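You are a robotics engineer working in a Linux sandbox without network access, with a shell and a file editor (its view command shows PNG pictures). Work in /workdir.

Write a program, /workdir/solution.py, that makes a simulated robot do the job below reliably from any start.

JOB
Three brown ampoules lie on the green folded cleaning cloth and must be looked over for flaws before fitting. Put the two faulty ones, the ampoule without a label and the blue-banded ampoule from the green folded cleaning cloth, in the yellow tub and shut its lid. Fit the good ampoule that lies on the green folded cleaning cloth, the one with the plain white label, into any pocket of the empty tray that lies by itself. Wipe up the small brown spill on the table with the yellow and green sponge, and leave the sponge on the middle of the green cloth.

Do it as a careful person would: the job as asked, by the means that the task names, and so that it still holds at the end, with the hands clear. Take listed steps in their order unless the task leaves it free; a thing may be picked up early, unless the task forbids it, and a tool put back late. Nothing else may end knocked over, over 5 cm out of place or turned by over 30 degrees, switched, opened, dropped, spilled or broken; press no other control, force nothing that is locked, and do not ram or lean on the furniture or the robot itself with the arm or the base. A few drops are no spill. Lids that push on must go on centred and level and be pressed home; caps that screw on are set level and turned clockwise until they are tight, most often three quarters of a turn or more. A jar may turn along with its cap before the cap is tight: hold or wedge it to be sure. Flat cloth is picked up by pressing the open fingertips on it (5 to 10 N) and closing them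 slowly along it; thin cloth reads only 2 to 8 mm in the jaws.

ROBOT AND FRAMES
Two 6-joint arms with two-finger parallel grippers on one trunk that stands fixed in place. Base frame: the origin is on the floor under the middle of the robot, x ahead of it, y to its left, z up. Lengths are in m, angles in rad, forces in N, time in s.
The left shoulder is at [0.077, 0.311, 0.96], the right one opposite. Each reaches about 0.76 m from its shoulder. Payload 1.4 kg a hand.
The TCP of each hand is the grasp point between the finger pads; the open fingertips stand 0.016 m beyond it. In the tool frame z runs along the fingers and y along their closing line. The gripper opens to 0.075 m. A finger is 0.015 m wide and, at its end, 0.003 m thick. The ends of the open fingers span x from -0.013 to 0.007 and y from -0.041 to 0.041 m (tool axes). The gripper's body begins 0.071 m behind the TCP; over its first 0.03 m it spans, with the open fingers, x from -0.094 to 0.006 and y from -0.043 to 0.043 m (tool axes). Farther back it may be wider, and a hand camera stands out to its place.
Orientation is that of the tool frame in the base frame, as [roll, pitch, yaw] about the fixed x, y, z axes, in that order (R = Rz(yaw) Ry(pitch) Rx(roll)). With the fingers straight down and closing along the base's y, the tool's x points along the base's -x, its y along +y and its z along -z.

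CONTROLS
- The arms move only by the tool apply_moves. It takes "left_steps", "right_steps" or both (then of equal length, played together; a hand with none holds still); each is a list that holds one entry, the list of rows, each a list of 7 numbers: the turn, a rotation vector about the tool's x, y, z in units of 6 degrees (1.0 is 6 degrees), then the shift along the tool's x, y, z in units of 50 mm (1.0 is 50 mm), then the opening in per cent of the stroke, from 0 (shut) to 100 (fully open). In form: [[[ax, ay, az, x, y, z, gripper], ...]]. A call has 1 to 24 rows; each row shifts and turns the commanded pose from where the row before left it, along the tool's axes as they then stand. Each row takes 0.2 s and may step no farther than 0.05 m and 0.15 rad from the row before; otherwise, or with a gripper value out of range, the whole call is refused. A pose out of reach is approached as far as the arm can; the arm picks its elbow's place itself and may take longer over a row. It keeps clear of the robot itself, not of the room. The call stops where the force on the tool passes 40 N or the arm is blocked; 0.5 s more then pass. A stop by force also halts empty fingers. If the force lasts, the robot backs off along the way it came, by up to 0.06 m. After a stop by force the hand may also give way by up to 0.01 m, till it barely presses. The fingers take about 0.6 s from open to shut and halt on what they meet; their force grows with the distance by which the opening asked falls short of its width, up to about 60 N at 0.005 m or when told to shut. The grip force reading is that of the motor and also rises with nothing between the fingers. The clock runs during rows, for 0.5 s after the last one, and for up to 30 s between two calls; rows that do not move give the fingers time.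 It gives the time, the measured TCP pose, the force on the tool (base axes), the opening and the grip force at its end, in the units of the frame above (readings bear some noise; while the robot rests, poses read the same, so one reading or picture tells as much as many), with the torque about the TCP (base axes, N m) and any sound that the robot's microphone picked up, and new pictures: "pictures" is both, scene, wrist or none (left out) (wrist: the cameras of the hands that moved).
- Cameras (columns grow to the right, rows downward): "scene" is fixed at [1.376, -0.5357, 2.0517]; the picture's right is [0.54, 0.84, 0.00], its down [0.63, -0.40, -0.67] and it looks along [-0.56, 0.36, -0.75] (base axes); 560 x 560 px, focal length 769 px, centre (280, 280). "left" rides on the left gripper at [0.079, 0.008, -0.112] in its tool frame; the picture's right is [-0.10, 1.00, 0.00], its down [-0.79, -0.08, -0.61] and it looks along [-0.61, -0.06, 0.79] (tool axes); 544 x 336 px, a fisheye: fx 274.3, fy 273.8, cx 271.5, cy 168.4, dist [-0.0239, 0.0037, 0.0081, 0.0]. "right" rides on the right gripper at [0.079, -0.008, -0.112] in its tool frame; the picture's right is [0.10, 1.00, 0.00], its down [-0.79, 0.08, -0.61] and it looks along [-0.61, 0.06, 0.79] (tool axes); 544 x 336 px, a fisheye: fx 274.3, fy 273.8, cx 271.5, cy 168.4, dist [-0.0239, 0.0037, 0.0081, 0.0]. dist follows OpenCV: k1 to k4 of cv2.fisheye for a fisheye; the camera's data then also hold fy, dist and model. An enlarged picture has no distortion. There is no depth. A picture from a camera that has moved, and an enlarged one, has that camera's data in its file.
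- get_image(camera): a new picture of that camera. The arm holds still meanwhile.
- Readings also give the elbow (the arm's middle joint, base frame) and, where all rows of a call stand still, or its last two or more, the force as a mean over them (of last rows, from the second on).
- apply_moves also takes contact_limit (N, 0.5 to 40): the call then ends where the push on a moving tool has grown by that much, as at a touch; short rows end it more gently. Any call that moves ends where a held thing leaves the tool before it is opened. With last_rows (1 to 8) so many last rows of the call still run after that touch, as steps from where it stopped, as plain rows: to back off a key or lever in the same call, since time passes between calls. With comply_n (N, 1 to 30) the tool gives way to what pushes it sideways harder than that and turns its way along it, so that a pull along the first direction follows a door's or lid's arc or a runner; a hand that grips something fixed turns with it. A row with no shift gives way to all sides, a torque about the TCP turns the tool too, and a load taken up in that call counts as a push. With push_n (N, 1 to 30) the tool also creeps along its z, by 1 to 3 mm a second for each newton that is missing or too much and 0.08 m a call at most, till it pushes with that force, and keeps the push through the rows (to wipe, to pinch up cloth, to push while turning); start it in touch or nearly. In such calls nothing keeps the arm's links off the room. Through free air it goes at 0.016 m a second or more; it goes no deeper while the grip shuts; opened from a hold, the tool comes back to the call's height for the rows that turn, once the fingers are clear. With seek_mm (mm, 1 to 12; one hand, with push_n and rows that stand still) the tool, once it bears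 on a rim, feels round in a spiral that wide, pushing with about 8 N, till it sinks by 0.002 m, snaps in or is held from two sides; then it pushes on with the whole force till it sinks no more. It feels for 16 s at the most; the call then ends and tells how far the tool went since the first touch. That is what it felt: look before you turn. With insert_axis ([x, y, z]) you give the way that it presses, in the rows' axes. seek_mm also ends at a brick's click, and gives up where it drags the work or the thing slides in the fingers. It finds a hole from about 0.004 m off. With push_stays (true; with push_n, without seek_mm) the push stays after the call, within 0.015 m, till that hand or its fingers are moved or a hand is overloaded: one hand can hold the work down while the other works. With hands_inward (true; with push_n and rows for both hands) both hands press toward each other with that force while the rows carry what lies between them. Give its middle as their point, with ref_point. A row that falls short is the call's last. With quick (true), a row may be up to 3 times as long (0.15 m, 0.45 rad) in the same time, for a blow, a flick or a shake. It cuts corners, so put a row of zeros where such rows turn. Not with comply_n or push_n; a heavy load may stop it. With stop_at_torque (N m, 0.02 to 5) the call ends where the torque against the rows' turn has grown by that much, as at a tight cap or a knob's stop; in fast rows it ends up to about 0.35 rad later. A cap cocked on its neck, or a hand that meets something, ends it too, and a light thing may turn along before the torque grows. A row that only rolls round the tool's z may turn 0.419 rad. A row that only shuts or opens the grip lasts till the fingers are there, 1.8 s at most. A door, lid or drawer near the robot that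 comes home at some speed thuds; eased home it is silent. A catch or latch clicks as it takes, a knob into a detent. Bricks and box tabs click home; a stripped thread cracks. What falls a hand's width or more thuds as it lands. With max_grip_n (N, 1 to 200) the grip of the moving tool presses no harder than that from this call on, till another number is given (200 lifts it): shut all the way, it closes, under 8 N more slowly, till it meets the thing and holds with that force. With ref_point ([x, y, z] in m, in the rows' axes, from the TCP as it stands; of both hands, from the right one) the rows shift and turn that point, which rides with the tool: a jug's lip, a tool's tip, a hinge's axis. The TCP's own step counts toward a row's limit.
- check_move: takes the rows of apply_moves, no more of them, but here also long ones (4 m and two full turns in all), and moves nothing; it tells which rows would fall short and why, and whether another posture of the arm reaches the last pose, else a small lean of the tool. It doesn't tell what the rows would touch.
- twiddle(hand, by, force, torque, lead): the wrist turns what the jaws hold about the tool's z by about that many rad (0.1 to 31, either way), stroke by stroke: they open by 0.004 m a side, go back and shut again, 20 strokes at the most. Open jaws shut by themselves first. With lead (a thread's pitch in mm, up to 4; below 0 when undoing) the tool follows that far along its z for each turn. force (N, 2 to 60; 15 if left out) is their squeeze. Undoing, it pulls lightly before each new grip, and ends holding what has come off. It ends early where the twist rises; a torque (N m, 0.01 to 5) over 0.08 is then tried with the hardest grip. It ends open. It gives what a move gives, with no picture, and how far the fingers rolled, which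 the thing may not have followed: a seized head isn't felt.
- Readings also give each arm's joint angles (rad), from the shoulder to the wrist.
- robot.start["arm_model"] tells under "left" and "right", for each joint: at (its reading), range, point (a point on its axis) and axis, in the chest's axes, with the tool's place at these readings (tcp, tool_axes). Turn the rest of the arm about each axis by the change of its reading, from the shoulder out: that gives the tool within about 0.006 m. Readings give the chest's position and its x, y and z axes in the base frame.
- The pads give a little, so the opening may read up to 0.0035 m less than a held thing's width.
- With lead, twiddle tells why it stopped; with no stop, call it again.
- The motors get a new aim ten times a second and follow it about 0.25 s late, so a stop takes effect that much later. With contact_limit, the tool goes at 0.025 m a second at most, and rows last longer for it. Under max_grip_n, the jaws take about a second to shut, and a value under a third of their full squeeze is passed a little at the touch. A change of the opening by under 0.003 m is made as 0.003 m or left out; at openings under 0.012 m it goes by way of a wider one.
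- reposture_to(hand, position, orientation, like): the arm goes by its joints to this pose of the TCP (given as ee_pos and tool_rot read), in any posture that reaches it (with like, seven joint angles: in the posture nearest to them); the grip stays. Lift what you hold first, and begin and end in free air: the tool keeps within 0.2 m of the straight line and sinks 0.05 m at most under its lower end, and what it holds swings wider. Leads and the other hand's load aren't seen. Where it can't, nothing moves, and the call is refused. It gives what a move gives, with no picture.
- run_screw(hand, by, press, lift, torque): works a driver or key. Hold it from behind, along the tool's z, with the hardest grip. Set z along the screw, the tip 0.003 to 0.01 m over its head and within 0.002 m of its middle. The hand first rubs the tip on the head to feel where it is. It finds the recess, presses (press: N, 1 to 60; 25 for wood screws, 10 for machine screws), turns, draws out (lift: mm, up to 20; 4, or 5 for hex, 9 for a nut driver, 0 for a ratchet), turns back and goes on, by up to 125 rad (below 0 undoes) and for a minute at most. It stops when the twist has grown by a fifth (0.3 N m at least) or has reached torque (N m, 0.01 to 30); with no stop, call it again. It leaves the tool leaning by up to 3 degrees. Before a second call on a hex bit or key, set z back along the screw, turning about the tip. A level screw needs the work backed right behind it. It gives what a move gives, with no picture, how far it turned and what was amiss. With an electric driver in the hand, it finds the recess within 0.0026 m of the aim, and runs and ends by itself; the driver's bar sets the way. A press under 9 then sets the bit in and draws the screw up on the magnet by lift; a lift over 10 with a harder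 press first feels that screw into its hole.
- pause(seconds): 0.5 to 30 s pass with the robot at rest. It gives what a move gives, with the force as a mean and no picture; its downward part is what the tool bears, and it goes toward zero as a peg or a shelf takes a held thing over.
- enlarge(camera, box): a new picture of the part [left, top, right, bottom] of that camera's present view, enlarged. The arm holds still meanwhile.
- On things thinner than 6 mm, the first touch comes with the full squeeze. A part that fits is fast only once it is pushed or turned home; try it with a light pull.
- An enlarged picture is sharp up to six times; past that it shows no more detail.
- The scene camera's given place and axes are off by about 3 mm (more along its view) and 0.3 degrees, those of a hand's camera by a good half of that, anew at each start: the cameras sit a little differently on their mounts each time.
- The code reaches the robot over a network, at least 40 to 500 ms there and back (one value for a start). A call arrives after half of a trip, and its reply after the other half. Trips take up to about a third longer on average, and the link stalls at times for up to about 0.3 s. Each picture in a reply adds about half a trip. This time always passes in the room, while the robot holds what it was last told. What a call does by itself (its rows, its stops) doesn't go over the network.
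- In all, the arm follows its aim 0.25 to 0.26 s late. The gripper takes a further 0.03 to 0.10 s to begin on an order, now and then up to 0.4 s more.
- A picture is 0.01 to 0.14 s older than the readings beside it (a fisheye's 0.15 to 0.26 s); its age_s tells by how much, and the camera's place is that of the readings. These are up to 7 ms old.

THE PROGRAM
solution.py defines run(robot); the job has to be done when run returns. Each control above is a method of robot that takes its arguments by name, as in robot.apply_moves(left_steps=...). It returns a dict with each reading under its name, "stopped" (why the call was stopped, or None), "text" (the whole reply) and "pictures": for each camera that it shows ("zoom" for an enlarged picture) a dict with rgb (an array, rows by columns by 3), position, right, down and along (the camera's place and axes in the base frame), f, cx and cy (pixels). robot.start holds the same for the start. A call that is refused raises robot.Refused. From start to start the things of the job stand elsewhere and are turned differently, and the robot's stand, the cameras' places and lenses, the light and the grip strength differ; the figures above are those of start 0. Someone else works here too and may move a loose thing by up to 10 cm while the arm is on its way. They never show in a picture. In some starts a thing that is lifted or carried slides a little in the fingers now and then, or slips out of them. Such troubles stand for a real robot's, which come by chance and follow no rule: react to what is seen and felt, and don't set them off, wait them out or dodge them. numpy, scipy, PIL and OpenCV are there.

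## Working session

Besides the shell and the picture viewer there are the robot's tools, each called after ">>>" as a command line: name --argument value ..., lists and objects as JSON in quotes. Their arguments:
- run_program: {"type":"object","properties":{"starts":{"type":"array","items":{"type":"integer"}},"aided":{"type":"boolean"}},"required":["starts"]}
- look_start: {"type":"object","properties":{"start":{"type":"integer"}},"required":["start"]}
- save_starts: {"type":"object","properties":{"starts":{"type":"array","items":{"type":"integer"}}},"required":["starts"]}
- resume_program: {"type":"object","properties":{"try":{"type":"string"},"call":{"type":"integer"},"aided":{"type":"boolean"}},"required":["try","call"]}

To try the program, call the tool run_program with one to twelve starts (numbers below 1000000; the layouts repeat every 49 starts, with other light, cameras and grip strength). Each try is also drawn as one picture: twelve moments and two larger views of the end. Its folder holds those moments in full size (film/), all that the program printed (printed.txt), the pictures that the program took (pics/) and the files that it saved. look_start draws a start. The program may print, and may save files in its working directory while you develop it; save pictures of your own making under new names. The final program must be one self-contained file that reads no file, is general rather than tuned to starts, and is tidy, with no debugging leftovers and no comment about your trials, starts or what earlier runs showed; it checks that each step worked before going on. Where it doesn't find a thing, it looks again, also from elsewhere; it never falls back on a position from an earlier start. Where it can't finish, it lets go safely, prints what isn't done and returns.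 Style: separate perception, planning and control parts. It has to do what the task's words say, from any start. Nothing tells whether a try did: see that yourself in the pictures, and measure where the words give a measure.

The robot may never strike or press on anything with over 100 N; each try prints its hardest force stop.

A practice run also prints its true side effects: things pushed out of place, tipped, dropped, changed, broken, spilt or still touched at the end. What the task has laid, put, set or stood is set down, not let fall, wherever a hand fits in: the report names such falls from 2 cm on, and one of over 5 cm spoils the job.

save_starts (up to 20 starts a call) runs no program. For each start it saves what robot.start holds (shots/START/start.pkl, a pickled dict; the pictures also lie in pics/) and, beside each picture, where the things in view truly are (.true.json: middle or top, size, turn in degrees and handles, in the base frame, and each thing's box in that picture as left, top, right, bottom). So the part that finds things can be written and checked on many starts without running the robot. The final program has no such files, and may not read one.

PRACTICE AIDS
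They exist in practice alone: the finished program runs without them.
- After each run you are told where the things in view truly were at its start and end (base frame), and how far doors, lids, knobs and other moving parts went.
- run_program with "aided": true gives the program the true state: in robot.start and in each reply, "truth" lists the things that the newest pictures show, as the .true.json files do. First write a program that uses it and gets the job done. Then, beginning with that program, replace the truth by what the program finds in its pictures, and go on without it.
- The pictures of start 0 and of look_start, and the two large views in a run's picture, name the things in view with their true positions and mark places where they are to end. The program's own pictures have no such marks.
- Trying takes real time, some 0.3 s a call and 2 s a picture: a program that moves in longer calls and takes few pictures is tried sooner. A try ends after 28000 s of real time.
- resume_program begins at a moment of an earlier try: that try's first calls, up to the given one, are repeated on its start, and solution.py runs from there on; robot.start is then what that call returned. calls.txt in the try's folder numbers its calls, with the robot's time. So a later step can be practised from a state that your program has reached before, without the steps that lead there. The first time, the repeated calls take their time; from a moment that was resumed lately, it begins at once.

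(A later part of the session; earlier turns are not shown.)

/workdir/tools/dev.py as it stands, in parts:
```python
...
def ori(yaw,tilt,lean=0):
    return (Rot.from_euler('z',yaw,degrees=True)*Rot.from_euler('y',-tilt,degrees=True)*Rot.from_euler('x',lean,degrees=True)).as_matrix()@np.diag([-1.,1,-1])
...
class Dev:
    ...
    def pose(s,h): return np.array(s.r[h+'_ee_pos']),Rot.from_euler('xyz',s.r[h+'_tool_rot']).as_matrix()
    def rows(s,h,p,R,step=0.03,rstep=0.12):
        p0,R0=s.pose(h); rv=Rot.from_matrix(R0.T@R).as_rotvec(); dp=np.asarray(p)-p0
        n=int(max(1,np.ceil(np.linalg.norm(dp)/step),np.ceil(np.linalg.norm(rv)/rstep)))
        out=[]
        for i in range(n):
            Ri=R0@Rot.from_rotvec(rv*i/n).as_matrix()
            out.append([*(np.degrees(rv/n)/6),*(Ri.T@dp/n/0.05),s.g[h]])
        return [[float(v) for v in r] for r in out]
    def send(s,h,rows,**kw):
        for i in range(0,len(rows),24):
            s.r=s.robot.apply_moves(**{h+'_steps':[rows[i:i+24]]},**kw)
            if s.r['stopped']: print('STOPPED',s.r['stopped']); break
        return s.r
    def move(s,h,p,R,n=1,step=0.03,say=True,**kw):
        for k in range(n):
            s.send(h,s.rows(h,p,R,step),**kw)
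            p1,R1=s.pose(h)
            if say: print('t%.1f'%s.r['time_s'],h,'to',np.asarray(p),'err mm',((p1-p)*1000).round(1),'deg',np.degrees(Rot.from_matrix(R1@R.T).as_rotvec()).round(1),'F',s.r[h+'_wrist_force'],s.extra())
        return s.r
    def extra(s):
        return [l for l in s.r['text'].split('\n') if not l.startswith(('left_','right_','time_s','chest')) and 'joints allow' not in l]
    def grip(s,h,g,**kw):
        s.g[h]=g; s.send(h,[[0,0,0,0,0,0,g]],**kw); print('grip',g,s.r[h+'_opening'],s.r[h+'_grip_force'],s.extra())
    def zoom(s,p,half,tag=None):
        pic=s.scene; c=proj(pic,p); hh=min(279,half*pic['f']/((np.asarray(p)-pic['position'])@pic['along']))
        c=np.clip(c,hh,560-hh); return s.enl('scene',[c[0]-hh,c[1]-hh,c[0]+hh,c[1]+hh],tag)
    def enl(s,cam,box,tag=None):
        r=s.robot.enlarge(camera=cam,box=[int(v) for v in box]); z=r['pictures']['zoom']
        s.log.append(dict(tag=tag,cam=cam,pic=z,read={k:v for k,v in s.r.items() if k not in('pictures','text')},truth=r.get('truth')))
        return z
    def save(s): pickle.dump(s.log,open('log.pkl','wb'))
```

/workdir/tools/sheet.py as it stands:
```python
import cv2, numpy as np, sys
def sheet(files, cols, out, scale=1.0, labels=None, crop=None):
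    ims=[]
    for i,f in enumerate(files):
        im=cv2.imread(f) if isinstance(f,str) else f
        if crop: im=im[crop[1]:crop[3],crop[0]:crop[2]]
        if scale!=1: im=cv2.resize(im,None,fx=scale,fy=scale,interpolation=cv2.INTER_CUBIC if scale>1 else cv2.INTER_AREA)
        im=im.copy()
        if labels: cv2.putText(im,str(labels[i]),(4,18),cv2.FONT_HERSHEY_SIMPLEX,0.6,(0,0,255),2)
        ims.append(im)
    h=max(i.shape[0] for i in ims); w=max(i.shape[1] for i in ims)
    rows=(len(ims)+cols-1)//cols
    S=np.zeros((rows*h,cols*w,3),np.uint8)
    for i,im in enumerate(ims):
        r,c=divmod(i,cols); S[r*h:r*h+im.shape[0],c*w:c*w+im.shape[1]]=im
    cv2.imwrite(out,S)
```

View /workdir/view/a.png

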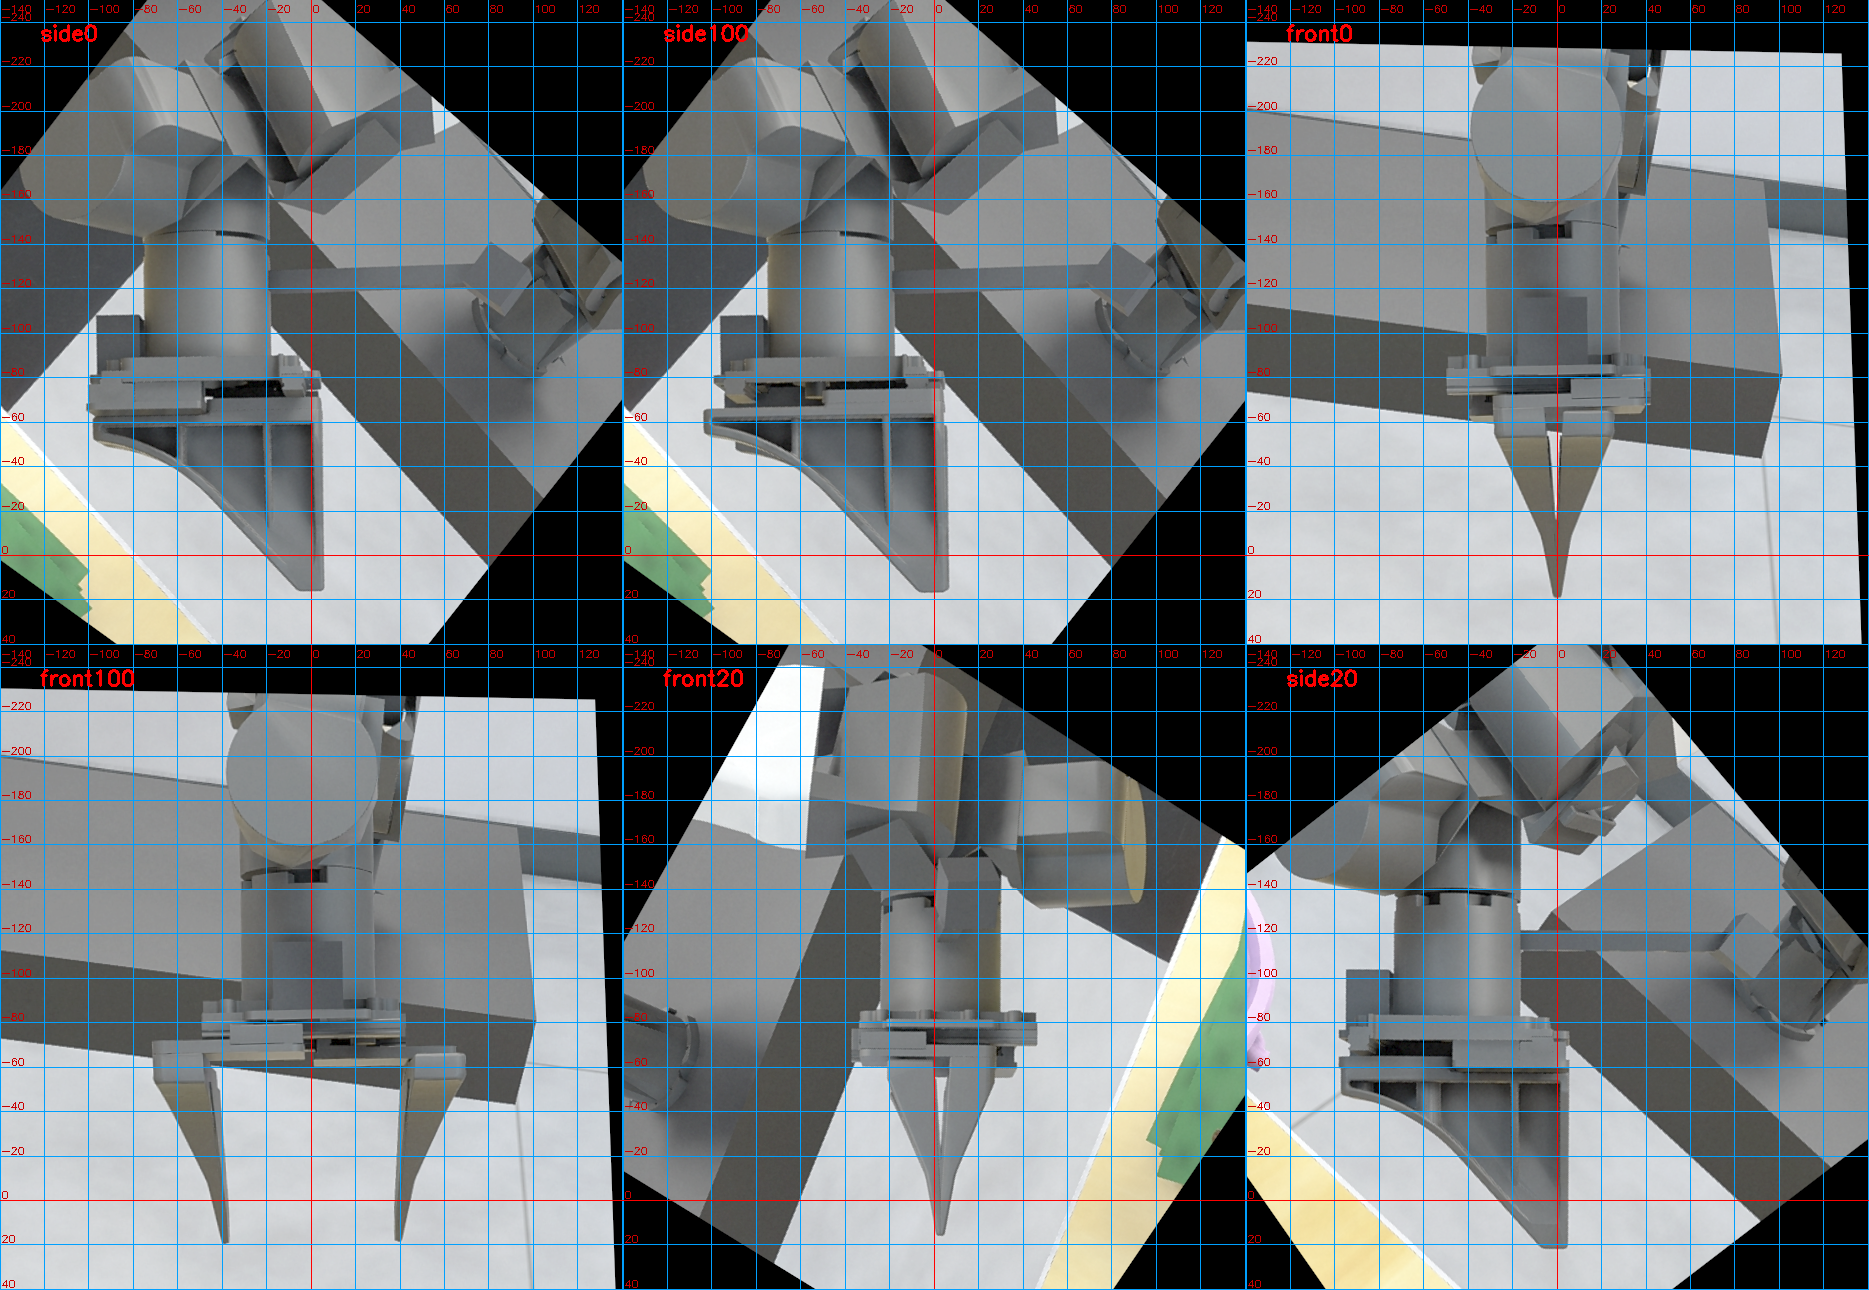

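```bash
cd /workdir; cat > tools/layouts.py <<'EOF'
import json,numpy as np,glob
def layout(i):
    T=[]
    for c in ('scene','left','right'): T+=json.load(open(f'/workdir/shots/{i}/pics/000_{c}.true.json'))['things']
    return from_truth(T)
def from_truth(T):
    g=lambda n,k=None:next((x for x in T if x['name']==n and (k is None or k in x)),None)
    L={}
    lid=g('reject tub lid')
    if lid:
        a=np.array(lid['axis']); back=np.array([a[1],-a[0]]); back/=np.linalg.norm(back)
        t=g('yellow reject tub','top'); c=g('yellow reject tub','centre')
        xy=np.array(t['top'][:2]) if t else np.array(c['centre'][:2]) if c else np.array(lid['pivot'][:2])-0.045*back
        L['tub']=(xy[0],xy[1],np.arctan2(back[1],back[0])); L['lid']=lid
    c=g('folded cleaning cloth')
    if c: L['cloth']=np.array(c['centre'][:2]); 
    t=g('empty ampoule tray','centre') or g('empty ampoule tray','top')
    if t: L['tray']=np.array((t.get('centre') or t['top'])[:2])
    s=g('sponge')
    if s:
        k=np.array(s['corners']); e=k[1]-k[0]; L['sponge']=(s['centre'][0],s['centre'][1],np.arctan2(e[1],e[0])); L['sponge_raw']=s
    return L
EOF
cat > /tmp/reach.py <<'EOF'
import sys; sys.path.insert(0,'/workdir/tools')
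from layouts import *; from dev import BASE
from scipy.spatial.transform import Rotation as Rot
def hand_pts(op,side):
    P=[]
    zs=np.array([16,0,-20,-35,-42,-48,-52,-65.]);xb=np.array([-6,-20,-39,-54,-66,-85,-96,-96.])
    for z in np.arange(16,-66,-5.4):
        x0=np.interp(-z,-zs,xb); th=np.interp(-z,[-16,8,52,65],[2,6.5,27,27])
        for s in(-1,1):
            for x in np.linspace(x0,6,3): P.append([x,s*(op/2+th),z,0])
            P.append([6,s*op/2,z,0]);P.append([x0,s*op/2,z,0])
    for z in(-62,-75,-88):
        for x in np.linspace(-97,6,11):
            for s in(-1,1):P.append([x,s*43,z,0])
        for y in np.linspace(-43,43,9)[1:-1]:
            for x in(-97,6):P.append([x,y,z,0])
    for z in(-105,-125,-145,-166):P.append([-44,0,z,31])
    P.append([-86,0,-98,18])
    for x in np.linspace(-15,70,8):P.append([x,8*side,-117,8])
    P.append([85,8*side,-120,18])
    return np.array(P)/1000
def ikv(hand,p,R):
    x,z=R[:,:,0],R[:,:,2]
    W=p-0.1662*z-0.044*x-BASE[hand]
    phi=np.arctan2(W[:,1],W[:,0]); e=np.stack([np.cos(phi),np.sin(phi),0*phi],1); n=np.stack([-e[:,1],e[:,0],0*phi],1)
    sa=(z*n).sum(1); d=z-sa[:,None]*n; d/=np.linalg.norm(d,axis=1)[:,None]
    J=W-0.0741*d; r=(J*e).sum(1)-0.02; h=J[:,2]; D=np.hypot(r,h)
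    L1,L2=0.264,0.2522
    c=np.clip((D*D-L1*L1-L2*L2)/(2*L1*L2),-1,1); bend=np.arccos(c)
    q2=np.arctan2(r,h)-np.arctan2(L2*np.sin(bend),L1+L2*c); q3=bend+0.2402
    q4=np.arctan2(-d[:,2],(d*e).sum(1))-(q2+q3-np.pi/2)
    a=np.cross(n,d); q6=np.arctan2((x*np.cross(z,a)).sum(1),(x*a).sum(1))
    return np.min([0.508-D,(1.45-abs(q4))*.1,(1.4-abs(np.arcsin(sa)))*.1,(1.95-abs(q6))*.1],0)
def box(P,c,h):
    q=np.abs(P-c)-h
    return np.linalg.norm(np.maximum(q,0),axis=-1)+np.minimum(q.max(-1),0)
def tubsdf(P):  # tub frame: x toward hinge
    o=box(P,np.array([0,0,0.7675]),np.array([0.0425,0.055,0.0475])); i=box(P,np.array([0,0,0.923]),np.array([0.04,0.0525,0.2]))
    d=np.maximum(o,-i)
    a=np.radians(120); Q=P-[0.045,0,0.815]; u=np.array([-np.cos(a),0,np.sin(a)]); v=np.array([np.sin(a),0,np.cos(a)])
    Q=np.stack([Q@u,Q[...,1],Q@v],-1)
    return np.minimum(np.minimum(d,box(Q,np.array([0.05,0,0.001]),np.array([0.05,0.057,0.003]))),P[...,2]-0.72)
rng=np.random.default_rng(0)
def best(hand,tub,margin=0.004):
    H=hand_pts(18,1 if hand=='left' else -1)
    Rt=Rot.from_euler('z',tub[2]).as_matrix(); c=np.array([tub[0],tub[1],0])
    az=np.arctan2(tub[1]-BASE[hand][1],tub[0]-0.06)
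    def ev(X):
        R=(Rot.from_euler('z',az)*Rot.from_rotvec(np.c_[X[:,3:5],0*X[:,0]])*Rot.from_euler('z',X[:,5])).as_matrix()@np.diag([-1.,1,-1])
        tip=c+X[:,:3]; p=tip-0.016*R[:,:,2]
        P=(p[:,None]+np.einsum('nij,kj->nki',R,H[:,:3])-c)@Rt
        cl=(tubsdf(P)-H[:,3]).min(1)
        t=(tip-c)@Rt; ins=np.minimum(0.04-abs(t[:,0]),0.0525-abs(t[:,1]))-0.015
        k=ikv(hand,p,R)
        return X[:,2]+10*np.maximum(margin-cl,0)+10*np.maximum(-k,0)+10*np.maximum(-ins,0)
    res=[]
    for roll in(-1.4,0,1.4):
        m=np.array([0,0,0.78,0,-0.6,roll]); C=np.diag(np.array([.015,.015,.02,.25,.25,.4])**2)
        for it in range(22):
            X=rng.multivariate_normal(m,C,120); f=ev(X); E=X[np.argsort(f)[:20]]
            C=0.5*C+0.5*(E-m).T@(E-m)/len(E); m=E.mean(0)
        res.append((f.min(),X[f.argmin()]))
    return min(res,key=lambda r:r[0])
for i in range(49):
    L=layout(i); t=L['tub']; out=f'{i:2d} tub {t[0]:.3f} {t[1]:.3f} hinge {np.degrees(t[2]):5.0f}'
    for h in('left','right'):
        f,x=best(h,t); out+=f' | {h} d{np.hypot(t[0]-0.06,t[1]-BASE[h][1]):.3f} above {1000*(f-0.723):4.0f} lean {np.degrees(x[3]):4.0f} tilt {-np.degrees(x[4]):3.0f} roll {np.degrees(x[5]):4.0f}'
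    print(out,flush=True)
EOF
time python3 /tmp/reach.py
```

```text
 0 tub 0.569 -0.073 hinge   -83 | left d0.631 above   46 lean   -5 tilt  16 roll -109 | right d0.557 above   27 lean   -5 tilt  14 roll  -14
 1 tub 0.491 -0.100 hinge    -5 | left d0.588 above   45 lean  -11 tilt  28 roll  -26 | right d0.475 above   25 lean    8 tilt   8 roll   61
 2 tub 0.533 -0.073 hinge    29 | left d0.602 above   47 lean   21 tilt  23 roll   39 | right d0.525 above   21 lean    1 tilt  30 roll    4
 3 tub 0.482 -0.090 hinge   -90 | left d0.575 above   47 lean   15 tilt  17 roll   43 | right d0.471 above   24 lean   -6 tilt   5 roll  -28
 4 tub 0.445 0.013 hinge     6 | left d0.480 above   25 lean   -7 tilt  11 roll  -45 | right d0.496 above   21 lean  -16 tilt  25 roll  -33
 5 tub 0.496 -0.066 hinge   -79 | left d0.569 above   44 lean  -20 tilt  24 roll  -39 | right d0.495 above   25 lean   -4 tilt   9 roll  -17
 6 tub 0.610 -0.073 hinge   127 | left d0.665 above   54 lean    5 tilt  58 roll   97 | right d0.595 above   45 lean    9 tilt  31 roll   15
 7 tub 0.581 -0.060 hinge  -115 | left d0.633 above   47 lean   -5 tilt  31 roll   -6 | right d0.574 above   48 lean  -32 tilt  30 roll  -47
 8 tub 0.606 -0.027 hinge   176 | left d0.636 above   51 lean   -2 tilt  29 roll   89 | right d0.610 above   50 lean    8 tilt  34 roll  -77
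 9 tub 0.574 -0.065 hinge    -5 | left d0.630 above   44 lean    1 tilt  35 roll    4 | right d0.565 above   21 lean  -15 tilt  26 roll  -29
10 tub 0.591 -0.125 hinge   133 | left d0.680 above   52 lean    2 tilt  46 roll   94 | right d0.559 above   28 lean    9 tilt  18 roll   21
11 tub 0.668 0.037 hinge   -49 | left d0.662 above   46 lean    2 tilt  47 roll   17 | right d0.695 above   47 lean  -10 tilt  45 roll  -13
12 tub 0.516 0.018 hinge    44 | left d0.536 above   25 lean    3 tilt  10 roll  -15 | right d0.556 above   21 lean    5 tilt  29 roll    9
13 tub 0.585 -0.040 hinge     6 | left d0.625 above   47 lean    6 tilt  16 roll  108 | right d0.586 above   21 lean  -10 tilt  28 roll  -19
14 tub 0.497 -0.166 hinge  -100 | left d0.639 above   45 lean   -3 tilt  17 roll -109 | right d0.457 above   24 lean   -5 tilt   5 roll  -26
15 tub 0.541 -0.085 hinge    49 | left d0.616 above   44 lean   -2 tilt  33 roll   -2 | right d0.527 above   23 lean   12 tilt  29 roll   24
16 tub 0.582 -0.053 hinge   -28 | left d0.630 above   47 lean   13 tilt  31 roll   18 | right d0.577 above   34 lean   14 tilt  21 roll   42
17 tub 0.568 0.031 hinge    27 | left d0.575 above   28 lean   -6 tilt  17 roll  -36 | right d0.606 above   22 lean   -4 tilt  31 roll   -5
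18 tub 0.563 0.046 hinge   -98 | left d0.563 above   26 lean    2 tilt  15 roll   24 | right d0.611 above   43 lean  -17 tilt  34 roll  -27
19 tub 0.674 -0.088 hinge   118 | left d0.726 above   55 lean    6 tilt  58 roll  -84 | right d0.650 above   44 lean   29 tilt  40 roll   37
20 tub 0.659 -0.095 hinge   -69 | left d0.718 above   46 lean    1 tilt  51 roll    1 | right d0.633 above   45 lean  -25 tilt  32 roll  -40
21 tub 0.624 -0.045 hinge  -178 | left d0.661 above   51 lean   -2 tilt  33 roll   86 | right d0.619 above   50 lean    2 tilt  38 roll    0
22 tub 0.535 -0.139 hinge   -13 | left d0.647 above   46 lean   -9 tilt  36 roll  -13 | right d0.502 above   21 lean  -15 tilt  25 roll  -32
23 tub 0.550 -0.011 hinge     8 | left d0.580 above   45 lean    2 tilt   8 roll  109 | right d0.569 above   21 lean  -12 tilt  28 roll  -23
24 tub 0.655 -0.117 hinge   -38 | left d0.727 above   52 lean   -2 tilt  53 roll  -14 | right d0.623 above   46 lean   -2 tilt  15 roll -112
25 tub 0.639 -0.040 hinge  -125 | left d0.671 above   44 lean  -10 tilt  38 roll  -18 | right d0.635 above   51 lean   -7 tilt  31 roll   78
26 tub 0.582 -0.076 hinge   -14 | left d0.643 above   46 lean    7 tilt  37 roll   10 | right d0.568 above   26 lean  -18 tilt  27 roll  -39
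27 tub 0.443 -0.024 hinge   176 | left d0.502 above   25 lean   -9 tilt   0 roll  -53 | right d0.472 above   26 lean    7 tilt   2 roll   52
28 tub 0.577 -0.026 hinge   170 | left d0.611 above   46 lean  -14 tilt  31 roll   -1 | right d0.585 above   39 lean   16 tilt  24 roll   50
29 tub 0.494 -0.106 hinge  -146 | left d0.594 above   45 lean   -5 tilt  27 roll  -13 | right d0.475 above   24 lean    5 tilt  -7 roll  101
30 tub 0.464 -0.189 hinge  -180 | left d0.634 above   49 lean   -9 tilt  25 roll   65 | right d0.419 above   24 lean   10 tilt  -4 roll   78
31 tub 0.591 -0.092 hinge   -13 | left d0.660 above   46 lean    9 tilt  46 roll   10 | right d0.570 above   45 lean   12 tilt  18 roll   38
32 tub 0.528 -0.043 hinge     9 | left d0.580 above   44 lean  -14 tilt  25 roll  -31 | right d0.534 above   21 lean  -10 tilt  28 roll  -20
33 tub 0.548 -0.158 hinge    54 | left d0.669 above   48 lean    6 tilt  38 roll    6 | right d0.508 above   22 lean   19 tilt  25 roll   37
34 tub 0.529 -0.071 hinge   158 | left d0.598 above   50 lean   -9 tilt  29 roll   17 | right d0.522 above   24 lean    7 tilt   5 roll   42
35 tub 0.541 -0.039 hinge  -163 | left d0.588 above   44 lean  -20 tilt  28 roll  -38 | right d0.547 above   28 lean    5 tilt   9 roll   81
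36 tub 0.628 -0.087 hinge   -39 | left d0.687 above   46 lean    1 tilt  49 roll    1 | right d0.607 above   47 lean   15 tilt  28 roll   26
37 tub 0.544 0.009 hinge  -122 | left d0.565 above   26 lean   -3 tilt  16 roll    3 | right d0.574 above   47 lean  -34 tilt  18 roll  -65
38 tub 0.566 -0.160 hinge    96 | left d0.684 above   49 lean   13 tilt  48 roll   -5 | right d0.525 above   24 lean    4 tilt   6 roll   -9
39 tub 0.548 -0.047 hinge   179 | left d0.599 above   48 lean  -18 tilt  28 roll  -27 | right d0.550 above   28 lean   11 tilt   9 roll   69
40 tub 0.557 -0.029 hinge  -138 | left d0.596 above   31 lean   -7 tilt  25 roll   -9 | right d0.566 above   49 lean  -19 tilt  24 roll  -32
41 tub 0.602 -0.079 hinge   147 | left d0.661 above   55 lean    3 tilt  57 roll   92 | right d0.585 above   34 lean   14 tilt  21 roll   29
42 tub 0.664 -0.130 hinge   121 | left d0.741 above   55 lean   -6 tilt  61 roll  -96 | right d0.628 above   45 lean    2 tilt  31 roll    4
43 tub 0.605 -0.093 hinge  -153 | left d0.672 above   49 lean   -5 tilt  51 roll    8 | right d0.583 above   53 lean  -21 tilt  32 roll   45
44 tub 0.583 -0.037 hinge    87 | left d0.622 above   49 lean    6 tilt  26 roll   -8 | right d0.585 above   29 lean   -7 tilt  22 roll  -22
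45 tub 0.488 -0.065 hinge    73 | left d0.563 above   29 lean    4 tilt  14 roll   23 | right d0.488 above   25 lean   -1 tilt  10 roll  -45
46 tub 0.494 -0.028 hinge    31 | left d0.544 above   25 lean   -0 tilt  10 roll  -23 | right d0.512 above   20 lean   -0 tilt  30 roll   -1
47 tub 0.552 -0.006 hinge     4 | left d0.579 above   43 lean    3 tilt  10 roll  103 | right d0.573 above   46 lean    0 tilt  29 roll   -2
48 tub 0.606 0.063 hinge   -92 | left d0.595 above   31 lean    5 tilt  26 roll   13 | right d0.656 above   48 lean   -8 tilt  42 roll  -10
real	1m5.594s
user	0m58.768s
sys	0m6.928s
```

```bash
cd /workdir; cat >> tools/dev.py <<'EOF'
    def look(s,h,tag=None,half=130,cy=150): return s.enl(h,[272-half,max(0,cy-half),272+half,max(0,cy-half)+2*half],tag)
    def tip(s,h,p,R,**kw): return s.move(h,np.asarray(p)-0.016*R[:,2],R,**kw)
    def truth(s,name):
        T=s.robot.get_image(camera='scene')['truth']
        return [{k:v for k,v in t.items() if k in('centre','yaw','tilt','now','foot_top_z')} for t in T if t['name']==name]
    def touch(s,h,d,lim=3,step=0.002):
        p,R=s.pose(h); d=np.asarray(d,float); rows=s.rows(h,p+d,R,step)
        s.send(h,rows,contact_limit=lim); p1,R1=s.pose(h)
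        print('touch moved',((p1-p)*1000).round(1),'tip',p1+0.016*R1[:,2],'F',s.r[h+'_wrist_force'],s.extra())
EOF
cat > solution.py <<'EOF'
import sys; sys.path.insert(0,'/workdir/tools')
from dev import *
from layouts import from_truth
def run(robot):
  D=Dev(robot)
  try: go(D,robot)
  finally: D.save()
def go(D,robot):
    T=robot.start['truth']; L=from_truth(T)
    g=lambda n:np.array(next(x for x in T if x['name']==n and 'centre' in x)['centre'])
    D.move('right',[0.28,-0.45,1.02],ori(0,0))
    h='left'; D.g[h]=40
    tub=np.array([*L['tub'][:2],0]); az=np.degrees(L['tub'][2])
    for name,rel in (('unlabelled ampoule',0.825),('blue-banded ampoule',0.758)):
        a=g(name)+[-0.008,0,0]; R=ori(0,10)
        D.g[h]=40
        D.tip(h,[a[0],a[1],0.88],R); D.look(h,'high')
        D.tip(h,[a[0],a[1],0.77],R,n=2); D.look(h,'pre'); D.look(h,'prez',60,130); D.zoom(a,0.06,'s')
        D.touch(h,[0,0,-0.04])
        D.look(h,'down',60,130); D.zoom(a,0.06,'s')
        D.grip(h,0,max_grip_n=15)
        D.look(h,'gripped',60,130)
        D.tip(h,[a[0],a[1],0.80],R); D.look(h,'lifted',60,130); D.zoom(a+[0,0,0.05],0.06,'s'); print(D.truth(name))
        D.tip(h,[a[0],a[1],0.88],R)
        R=ori(-46,18)
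        t=tub+0.022*np.array([-np.cos(np.radians(-46)),-np.sin(np.radians(-46)),0])*0.5
        D.tip(h,[t[0],t[1],0.88],R,n=2); D.look(h,'tub',150)
        D.tip(h,[t[0],t[1],rel],R,n=2,step=0.01); D.zoom(tub+[0,0,0.8],0.12,'s'); print(D.truth(name))
        D.grip(h,25); D.look(h,'rel',150)
        D.tip(h,[t[0],t[1],0.88],R); print(D.truth(name),D.truth('yellow reject tub'))
EOF
```

```text
(no output)
```

>>> run_program --starts '[12]' --aided true

```text
start 12: the program ran to its end; ended at 46 s after 59 calls; force stops 0; side effects: sponge was laid on the spill, not wiped over it; picture: runs/007_start12/film.png
truly, at the start (base frame, m): unlabelled ampoule middle [0.446, 0.27, 0.745], turned -90.0 degrees; blue-banded ampoule middle [0.446, 0.22, 0.745], turned -90.0 degrees; reject tub lid middle [0.567, 0.068, 0.856], turned to 120.2 degrees (shut 0.0, open 125.0); ampoule middle [0.446, 0.165, 0.745], turned -90.0 degrees; empty ampoule tray top [0.39, 0.02, 0.721], turned -90.0 degrees; sponge middle [0.581, -0.228, 0.736]; folded cleaning cloth middle [0.44, 0.22, 0.73], turned -90.0 degrees; empty ampoule tray middle [0.39, 0.02, 0.723], turned -90.0 degrees; yellow reject tub middle [0.516, 0.018, 0.767], turned -46.0 degrees
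truly, at the end (base frame, m): unlabelled ampoule middle [0.446, 0.27, 0.745], turned -90.0 degrees; yellow reject tub top [0.517, 0.019, 0.723], turned -46.0 degrees; blue-banded ampoule middle [0.446, 0.22, 0.745], turned -90.0 degrees; reject tub lid middle [0.567, 0.068, 0.856], turned to 120.2 degrees (shut 0.0, open 125.0); ampoule middle [0.446, 0.165, 0.745], turned -90.0 degrees; empty ampoule tray top [0.39, 0.02, 0.721], turned -90.0 degrees; sponge middle [0.581, -0.228, 0.736]; folded cleaning cloth middle [0.44, 0.22, 0.73], turned -90.0 degrees; yellow reject tub middle [0.516, 0.018, 0.767], turned -46.0 degrees; empty ampoule tray middle [0.39, 0.02, 0.723], turned -90.0 degrees; carton side panel middle [0.703, -0.023, 0.721], turned to 86.0 degrees (shut 86.0, open 0.0); carton front panel middle [0.728, -0.021, 0.722], turned to 86.0 degrees (shut 86.0, open 0.0); carton end flap middle [0.739, 0.063, 0.721], turned to 90.0 degrees (shut 0.0, open 92.0); empty ampoule tray middle [0.735, 0.19, 0.744], turned -93.0 degrees; empty ampoule tray middle [0.735, 0.19, 0.737], turned -93.0 degrees; carton side panel middle [0.769, -0.018, 0.721], turned to 86.0 degrees (shut 86.0, open 0.0)
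truly, parts that move: reject tub lid turns from 0 (shut) to 125 (open) degrees: 120.2 at the start, 120.2 to 120.2 on the way, 120.2 at the end; carton side panel turns from 86 (shut) to 0 (open) degrees: 1.2 at the start, 1.2 to 1.2 on the way, 1.2 at the end; carton side panel turns from 86 (shut) to 0 (open) degrees: 86 at the start, 86 to 86 on the way, 86 at the end; carton front panel turns from 86 (shut) to 0 (open) degrees: 86 at the start, 86 to 86 on the way, 86 at the end; carton end flap turns from 0 (shut) to 92 (open) degrees: 90 at the start, 90 to 90 on the way, 90 at the end; carton side panel turns from 86 (shut) to 0 (open) degrees: 86 at the start, 86 to 86 on the way, 86 at the end
 2.1] deg [-0.1  0.1 -0.1] F [-8.2, 5.8, -1.4] []
t20.5 left to [0.5049 0.0295 0.8402] err mm [-3.5  1.6 -7.7] deg [ 0.6  1.  -0.1] F [3.8, -1.8, 0.3] []
t21.3 left to [0.5049 0.0295 0.8402] err mm [-2.2  1.7 -7.4] deg [ 0.5  0.9 -0.1] F [-2.4, 1.8, -1.2] []
[{'centre': [0.446, 0.27, 0.745], 'yaw': -90.0, 'tilt': 0, 'foot_top_z': [0.74, 0.751]}]
grip 25 0.019 0.1 []
t23.8 left to [0.5049 0.0295 0.8952] err mm [ 1.9 -1.4  7.1] deg [-0.6 -1.1 -0.1] F [-0.8, 0.8, -1.2] []
[{'centre': [0.446, 0.27, 0.745], 'yaw': -90.0, 'tilt': 0, 'foot_top_z': [0.74, 0.751]}] [{'centre': [0.516, 0.018, 0.767], 'yaw': -46.0, 'tilt': 0, 'foot_top_z': [0.72, 0.815]}]
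t26.1 left to [0.4352 0.22   0.8958] err mm [-1.5 -2.5 -3. ] deg [-0.1  0.8 -0.4] F [7.3, -1.9, 0.3] []
t27.6 left to [0.4352 0.22   0.7858] err mm [ 3.9 -3.7 10.2] deg [-0.3 -1.1 -0.1] F [0.3, 0.1, 2.2] []
t28.4 left to [0.4352 0.22   0.7858] err mm [ 0.3  0.3 -0.8] deg [-0.1  0.   0.4] F [-0.3, -1.2, 2.0] []
STOPPED stopped in row 5 (left hand): the force on the tool changed by as much as was asked; the commanded pose now lies on the row's line, as far along as the tool got
touch moved [-2.2  2.  -8.8] tip [0.436  0.2223 0.7604] F [-1.8, 0.1, 0.3] ["stopped in row 5 (left hand): the force on the tool changed by as much as was asked; the commanded pose now lies on the row's line, as far along as the tool got"]
grip 0 0.0001 0.1 []
t34.0 left to [0.4352 0.22   0.8158] err mm [-0.9  1.8 -4.9] deg [0.2 0.6 0.1] F [3.6, -0.5, -3.7] []
[{'centre': [0.446, 0.22, 0.745], 'yaw': -90.0, 'tilt': 0, 'foot_top_z': [0.74, 0.751]}]
t35.6 left to [0.4352 0.22   0.8958] err mm [-0.3  1.8  0.2] deg [-0.  -0.1 -0.1] F [0.9, 0.3, -3.1] []
t37.6 left to [0.5049 0.0295 0.8952] err mm [ 4.2  0.6 13.2] deg [-0.5 -1.5  0.5] F [6.1, -3.7, 2.4] []
t38.4 left to [0.5049 0.0295 0.8952] err mm [-0.3 -0.6  2.7] deg [ 0.1 -0.1 -0.2] F [4.4, -2.4, 3.1] []
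t41.7 left to [0.5049 0.0295 0.7732] err mm [-1.7 -2.4 -0.2] deg [ 0.1 -0.1 -0.4] F [0.3, 0.7, 1.2] []
t42.5 left to [0.5049 0.0295 0.7732] err mm [-1.8 -0.8 -2.3] deg [-0.   0.3 -0. ] F [-3.9, 1.5, 1.8] []
[{'centre': [0.446, 0.22, 0.745], 'yaw': -90.0, 'tilt': 0, 'foot_top_z': [0.74, 0.751]}]
grip 25 0.0191 0.1 []
t45.9 left to [0.5049 0.0295 0.8952] err mm [-1.5  2.5 -6.7] deg [ 0.1  0.5 -0.1] F [-8.4, 4.0, -2.0] []
[{'centre': [0.446, 0.22, 0.745], 'yaw': -90.0, 'tilt': 0, 'foot_top_z': [0.74, 0.751]}] [{'centre': [0.516, 0.018, 0.767], 'yaw': -46.0, 'tilt': 0, 'foot_top_z': [0.72, 0.815]}]
```

```bash
cd /workdir; cut -c1-200 runs/007_start12/printed.txt | head -22; cat > tools/showlog.py <<'EOF'
import sys,pickle; sys.path.insert(0,'/workdir/tools')
from sheet import sheet
L=pickle.load(open(sys.argv[1]+'/log.pkl','rb'))
idx=eval(sys.argv[2]) if len(sys.argv)>2 else range(len(L))
idx=[i for i in idx if i<len(L)]
cols=int(sys.argv[3]) if len(sys.argv)>3 else 5
sc=float(sys.argv[4]) if len(sys.argv)>4 else 0.6
sheet([L[i]['pic']['rgb'][...,::-1] for i in idx],cols,'/workdir/view/a.png',scale=sc,labels=[f"{i} {L[i]['tag']}" for i in idx])
EOF
python3 tools/showlog.py runs/007_start12 "range(12)" 6 0.55
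```

```text
t3.4 right to [ 0.28 -0.45  1.02] err mm [-2.9 -1.6  0. ] deg [-0.3  0.1 -0.2] F [-4.8, 3.0, -3.4] []
t5.6 left to [0.4352 0.27   0.8958] err mm [-4.9 -0.7  3.6] deg [0.1 0.  0.2] F [-8.6, 0.5, -1.1] []
t7.1 left to [0.4352 0.27   0.7858] err mm [6.2 0.8 3.7] deg [ 0.1 -0.8  0.2] F [3.4, -0.9, 0.7] []
t7.9 left to [0.4352 0.27   0.7858] err mm [-0.7  0.6 -2.9] deg [ 0.2  0.3 -0.2] F [-1.3, 0.3, 1.1] []
STOPPED stopped in row 4 (left hand): the force on the tool changed by as much as was asked; the commanded pose now lies on the row's line, as far along as the tool got
touch moved [-0.7  0.4 -4.9] tip [0.4364 0.2711 0.7622] F [4.4, -0.7, -2.5] ["stopped in row 4 (left hand): the force on the tool changed by as much as was asked; the commanded pose now lies on the ro
grip 0 0.0 40.8 []
t13.5 left to [0.4352 0.27   0.8158] err mm [-1.4  0.  -6.3] deg [-0.   1.  -0.1] F [-0.6, -0.4, -3.3] []
[{'centre': [0.446, 0.27, 0.745], 'yaw': -90.0, 'tilt': 0, 'foot_top_z': [0.74, 0.751]}]
t15.1 left to [0.4352 0.27   0.8958] err mm [-0.4 -1.3 -1.1] deg [-0.1 -0.2 -0.2] F [-0.4, 1.7, -2.9] []
t17.7 left to [0.5049 0.0295 0.8952] err mm [ 3.8  0.9 14.4] deg [-0.2 -1.8  0.5] F [-12.7, 6.9, -3.2] []
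t18.6 left to [0.5049 0.0295 0.8952] err mm [-0.7  0.3  2.1] deg [-0.1  0.1 -0.1] F [-8.2, 5.8, -1.4] []
t20.5 left to [0.5049 0.0295 0.8402] err mm [-3.5  1.6 -7.7] deg [ 0.6  1.  -0.1] F [3.8, -1.8, 0.3] []
t21.3 left to [0.5049 0.0295 0.8402] err mm [-2.2  1.7 -7.4] deg [ 0.5  0.9 -0.1] F [-2.4, 1.8, -1.2] []
[{'centre': [0.446, 0.27, 0.745], 'yaw': -90.0, 'tilt': 0, 'foot_top_z': [0.74, 0.751]}]
grip 25 0.019 0.1 []
t23.8 left to [0.5049 0.0295 0.8952] err mm [ 1.9 -1.4  7.1] deg [-0.6 -1.1 -0.1] F [-0.8, 0.8, -1.2] []
[{'centre': [0.446, 0.27, 0.745], 'yaw': -90.0, 'tilt': 0, 'foot_top_z': [0.74, 0.751]}] [{'centre': [0.516, 0.018, 0.767], 'yaw': -46.0, 'tilt': 0, 'foot_top_z': [0.72, 0.815]}]
t26.1 left to [0.4352 0.22   0.8958] err mm [-1.5 -2.5 -3. ] deg [-0.1  0.8 -0.4] F [7.3, -1.9, 0.3] []
t27.6 left to [0.4352 0.22   0.7858] err mm [ 3.9 -3.7 10.2] deg [-0.3 -1.1 -0.1] F [0.3, 0.1, 2.2] []
t28.4 left to [0.4352 0.22   0.7858] err mm [ 0.3  0.3 -0.8] deg [-0.1  0.   0.4] F [-0.3, -1.2, 2.0] []
STOPPED stopped in row 5 (left hand): the force on the tool changed by as much as was asked; the commanded pose now lies on the row's line, as far along as the tool got
```

View /workdir/view/a.png

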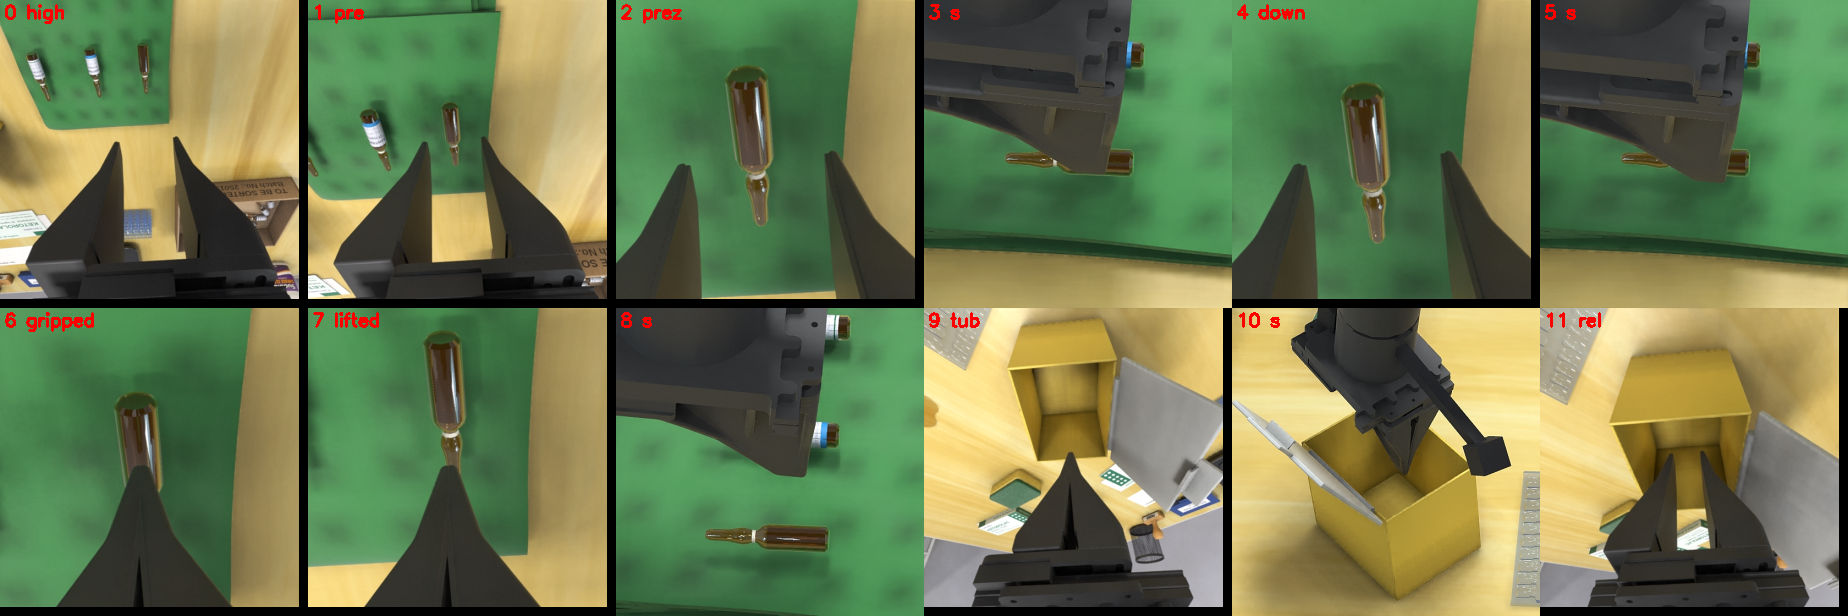

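```bash
cd /workdir; cat > solution.py <<'EOF'
import sys; sys.path.insert(0,'/workdir/tools')
from dev import *
def run(robot):
    D=Dev(robot); rng=np.random.default_rng(int(robot.start['left_ee_pos'][0]*1e4))
    D.move('right',[0.25,-0.5,1.02],ori(0,0),say=False)
    h='left'; log=[]
    for p0,R0 in [([0.44,0.25,0.86],ori(0,15)),([0.62,0.30,0.88],ori(0,40))]:
        D.r=robot.reposture_to(hand=h,position=p0,orientation=Rot.from_matrix(R0).as_euler('xyz').tolist())
        c=[np.array(p0),R0]
        def rec(tag):
            log.append(dict(tag=tag,cp=c[0].copy(),cR=c[1].copy(),r={k:v for k,v in D.r.items() if k not in('truth','pictures','text')}))
        def go(p,R,tag,n=None):
            rv=Rot.from_matrix(c[1].T@R).as_rotvec(); dp=p-c[0]
            n=n or int(max(1,np.ceil(np.linalg.norm(dp)/0.02),np.ceil(np.linalg.norm(rv)/0.1)))
            rows=[[float(v) for v in (*(np.degrees(rv/n)/6),*((c[1]@Rot.from_rotvec(rv*i/n).as_matrix()).T@dp/n/0.05),50)] for i in range(n)]
            D.send(h,rows); c[0]=np.array(p); c[1]=R; rec(tag)
        rec('repost')
        for k in range(14):
            go(p0+rng.uniform(-0.04,0.04,3),Rot.from_rotvec(rng.normal(0,0.1,3)).as_matrix()@R0,'big')
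            if k<3:
                D.r=robot.pause(seconds=2); rec('pause')
        go(np.array(p0),R0,'big')
        for s in (1,-1):
            for k in range(9): go(c[0]+[0,0,0.002*s],R0,'z%+d'%s)
        for k in range(20):
            go(p0+rng.normal(0,0.006,3),Rot.from_rotvec(rng.normal(0,0.012,3)).as_matrix()@R0,'small')
    pickle.dump(log,open('log.pkl','wb'))
EOF
```

```text
(no output)
```

>>> run_program --starts '[12,5]'

```text
start 12: the program ran to its end; ended at 123 s after 115 calls; force stops 0; side effects: sponge was laid on the spill, not wiped over it; picture: runs/008_start12/film.png
truly, at the start (base frame, m): unlabelled ampoule middle [0.446, 0.27, 0.745], turned -90.0 degrees; blue-banded ampoule middle [0.446, 0.22, 0.745], turned -90.0 degrees; reject tub lid middle [0.567, 0.068, 0.856], turned to 120.2 degrees (shut 0.0, open 125.0); ampoule middle [0.446, 0.165, 0.745], turned -90.0 degrees; empty ampoule tray top [0.39, 0.02, 0.721], turned -90.0 degrees; sponge middle [0.581, -0.228, 0.736]; folded cleaning cloth middle [0.44, 0.22, 0.73], turned -90.0 degrees; empty ampoule tray middle [0.39, 0.02, 0.723], turned -90.0 degrees; yellow reject tub middle [0.516, 0.018, 0.767], turned -46.0 degrees
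truly, at the end (base frame, m): unlabelled ampoule middle [0.446, 0.27, 0.745], turned -90.0 degrees; yellow reject tub top [0.517, 0.019, 0.723], turned -46.0 degrees; blue-banded ampoule middle [0.446, 0.22, 0.745], turned -90.0 degrees; reject tub lid middle [0.567, 0.068, 0.856], turned to 120.2 degrees (shut 0.0, open 125.0); ampoule middle [0.446, 0.165, 0.745], turned -90.0 degrees; empty ampoule tray top [0.39, 0.02, 0.721], turned -90.0 degrees; sponge middle [0.581, -0.228, 0.736]; folded cleaning cloth middle [0.44, 0.22, 0.73], turned -90.0 degrees; ampoule middle [0.686, 0.337, 0.73], turned -86.0 degrees; ampoule middle [0.709, 0.366, 0.73], turned -84.0 degrees; ampoule middle [0.667, 0.416, 0.73], turned 4.0 degrees; ampoule middle [0.74, 0.327, 0.73], turned 86.0 degrees; empty ampoule tray middle [0.735, 0.19, 0.744], turned -93.0 degrees; shallow ampoule box middle [0.725, 0.4, 0.742], turned -90.0 degrees; empty ampoule tray middle [0.735, 0.19, 0.737], turned -93.0 degrees; empty ampoule tray middle [0.735, 0.19, 0.73], turned -93.0 degrees
truly, parts that move: reject tub lid turns from 0 (shut) to 125 (open) degrees: 120.2 at the start, 120.2 to 120.2 on the way, 120.2 at the end

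start 5: the program ran to its end; ended at 141 s after 115 calls; force stops 0; side effects: sponge was laid on the spill, not wiped over it; picture: runs/008_start5/film.png
truly, at the start (base frame, m): unlabelled ampoule middle [0.446, 0.22, 0.745], turned -90.0 degrees; yellow reject tub top [0.496, -0.066, 0.723], turned -169.0 degrees; blue-banded ampoule middle [0.446, 0.17, 0.745], turned -90.0 degrees; reject tub lid middle [0.509, -0.135, 0.856], turned to 120.2 degrees (shut 0.0, open 125.0); ampoule middle [0.446, 0.115, 0.745], turned -90.0 degrees; empty ampoule tray top [0.39, -0.03, 0.721], turned -90.0 degrees; sponge middle [0.625, -0.231, 0.736]; folded cleaning cloth middle [0.44, 0.17, 0.73], turned -90.0 degrees; empty ampoule tray middle [0.39, -0.03, 0.723], turned -90.0 degrees; yellow reject tub middle [0.496, -0.065, 0.767], turned -169.0 degrees; long carton flap middle [0.596, 0.628, 0.874], turned to 128.0 degrees (shut 0.0, open 170.0); short carton flap middle [0.464, 0.791, 0.824], turned to 3.9 degrees (shut 0.0, open 170.0)
truly, at the end (base frame, m): unlabelled ampoule middle [0.446, 0.22, 0.745], turned -90.0 degrees; yellow reject tub top [0.496, -0.066, 0.723], turned -169.0 degrees; blue-banded ampoule middle [0.446, 0.17, 0.745], turned -90.0 degrees; reject tub lid middle [0.509, -0.135, 0.856], turned to 120.2 degrees (shut 0.0, open 125.0); ampoule middle [0.446, 0.115, 0.745], turned -90.0 degrees; empty ampoule tray top [0.39, -0.03, 0.721], turned -90.0 degrees; sponge middle [0.625, -0.231, 0.736]; folded cleaning cloth middle [0.44, 0.17, 0.73], turned -90.0 degrees; ampoule middle [0.686, 0.287, 0.73], turned -86.0 degrees; ampoule middle [0.667, 0.366, 0.73], turned 4.0 degrees; ampoule middle [0.709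, 0.316, 0.73], turned -84.0 degrees; shallow ampoule box middle [0.725, 0.35, 0.742], turned -90.0 degrees; ampoule middle [0.74, 0.277, 0.73], turned 86.0 degrees; ampoule middle [0.738, 0.382, 0.73], turned -5.0 degrees; ampoule middle [0.72, 0.412, 0.73], turned 127.0 degrees; ampoule middle [0.766, 0.334, 0.73], turned 164.0 degrees
truly, parts that move: reject tub lid turns from 0 (shut) to 125 (open) degrees: 120.2 at the start, 120.2 to 120.2 on the way, 120.2 at the end; long carton flap turns from 0 (shut) to 170 (open) degrees: 128 at the start, 128 to 128 on the way, 128 at the end; short carton flap turns from 0 (shut) to 170 (open) degrees: 3.9 at the start, 3.9 to 3.9 on the way, 3.9 at the end
```

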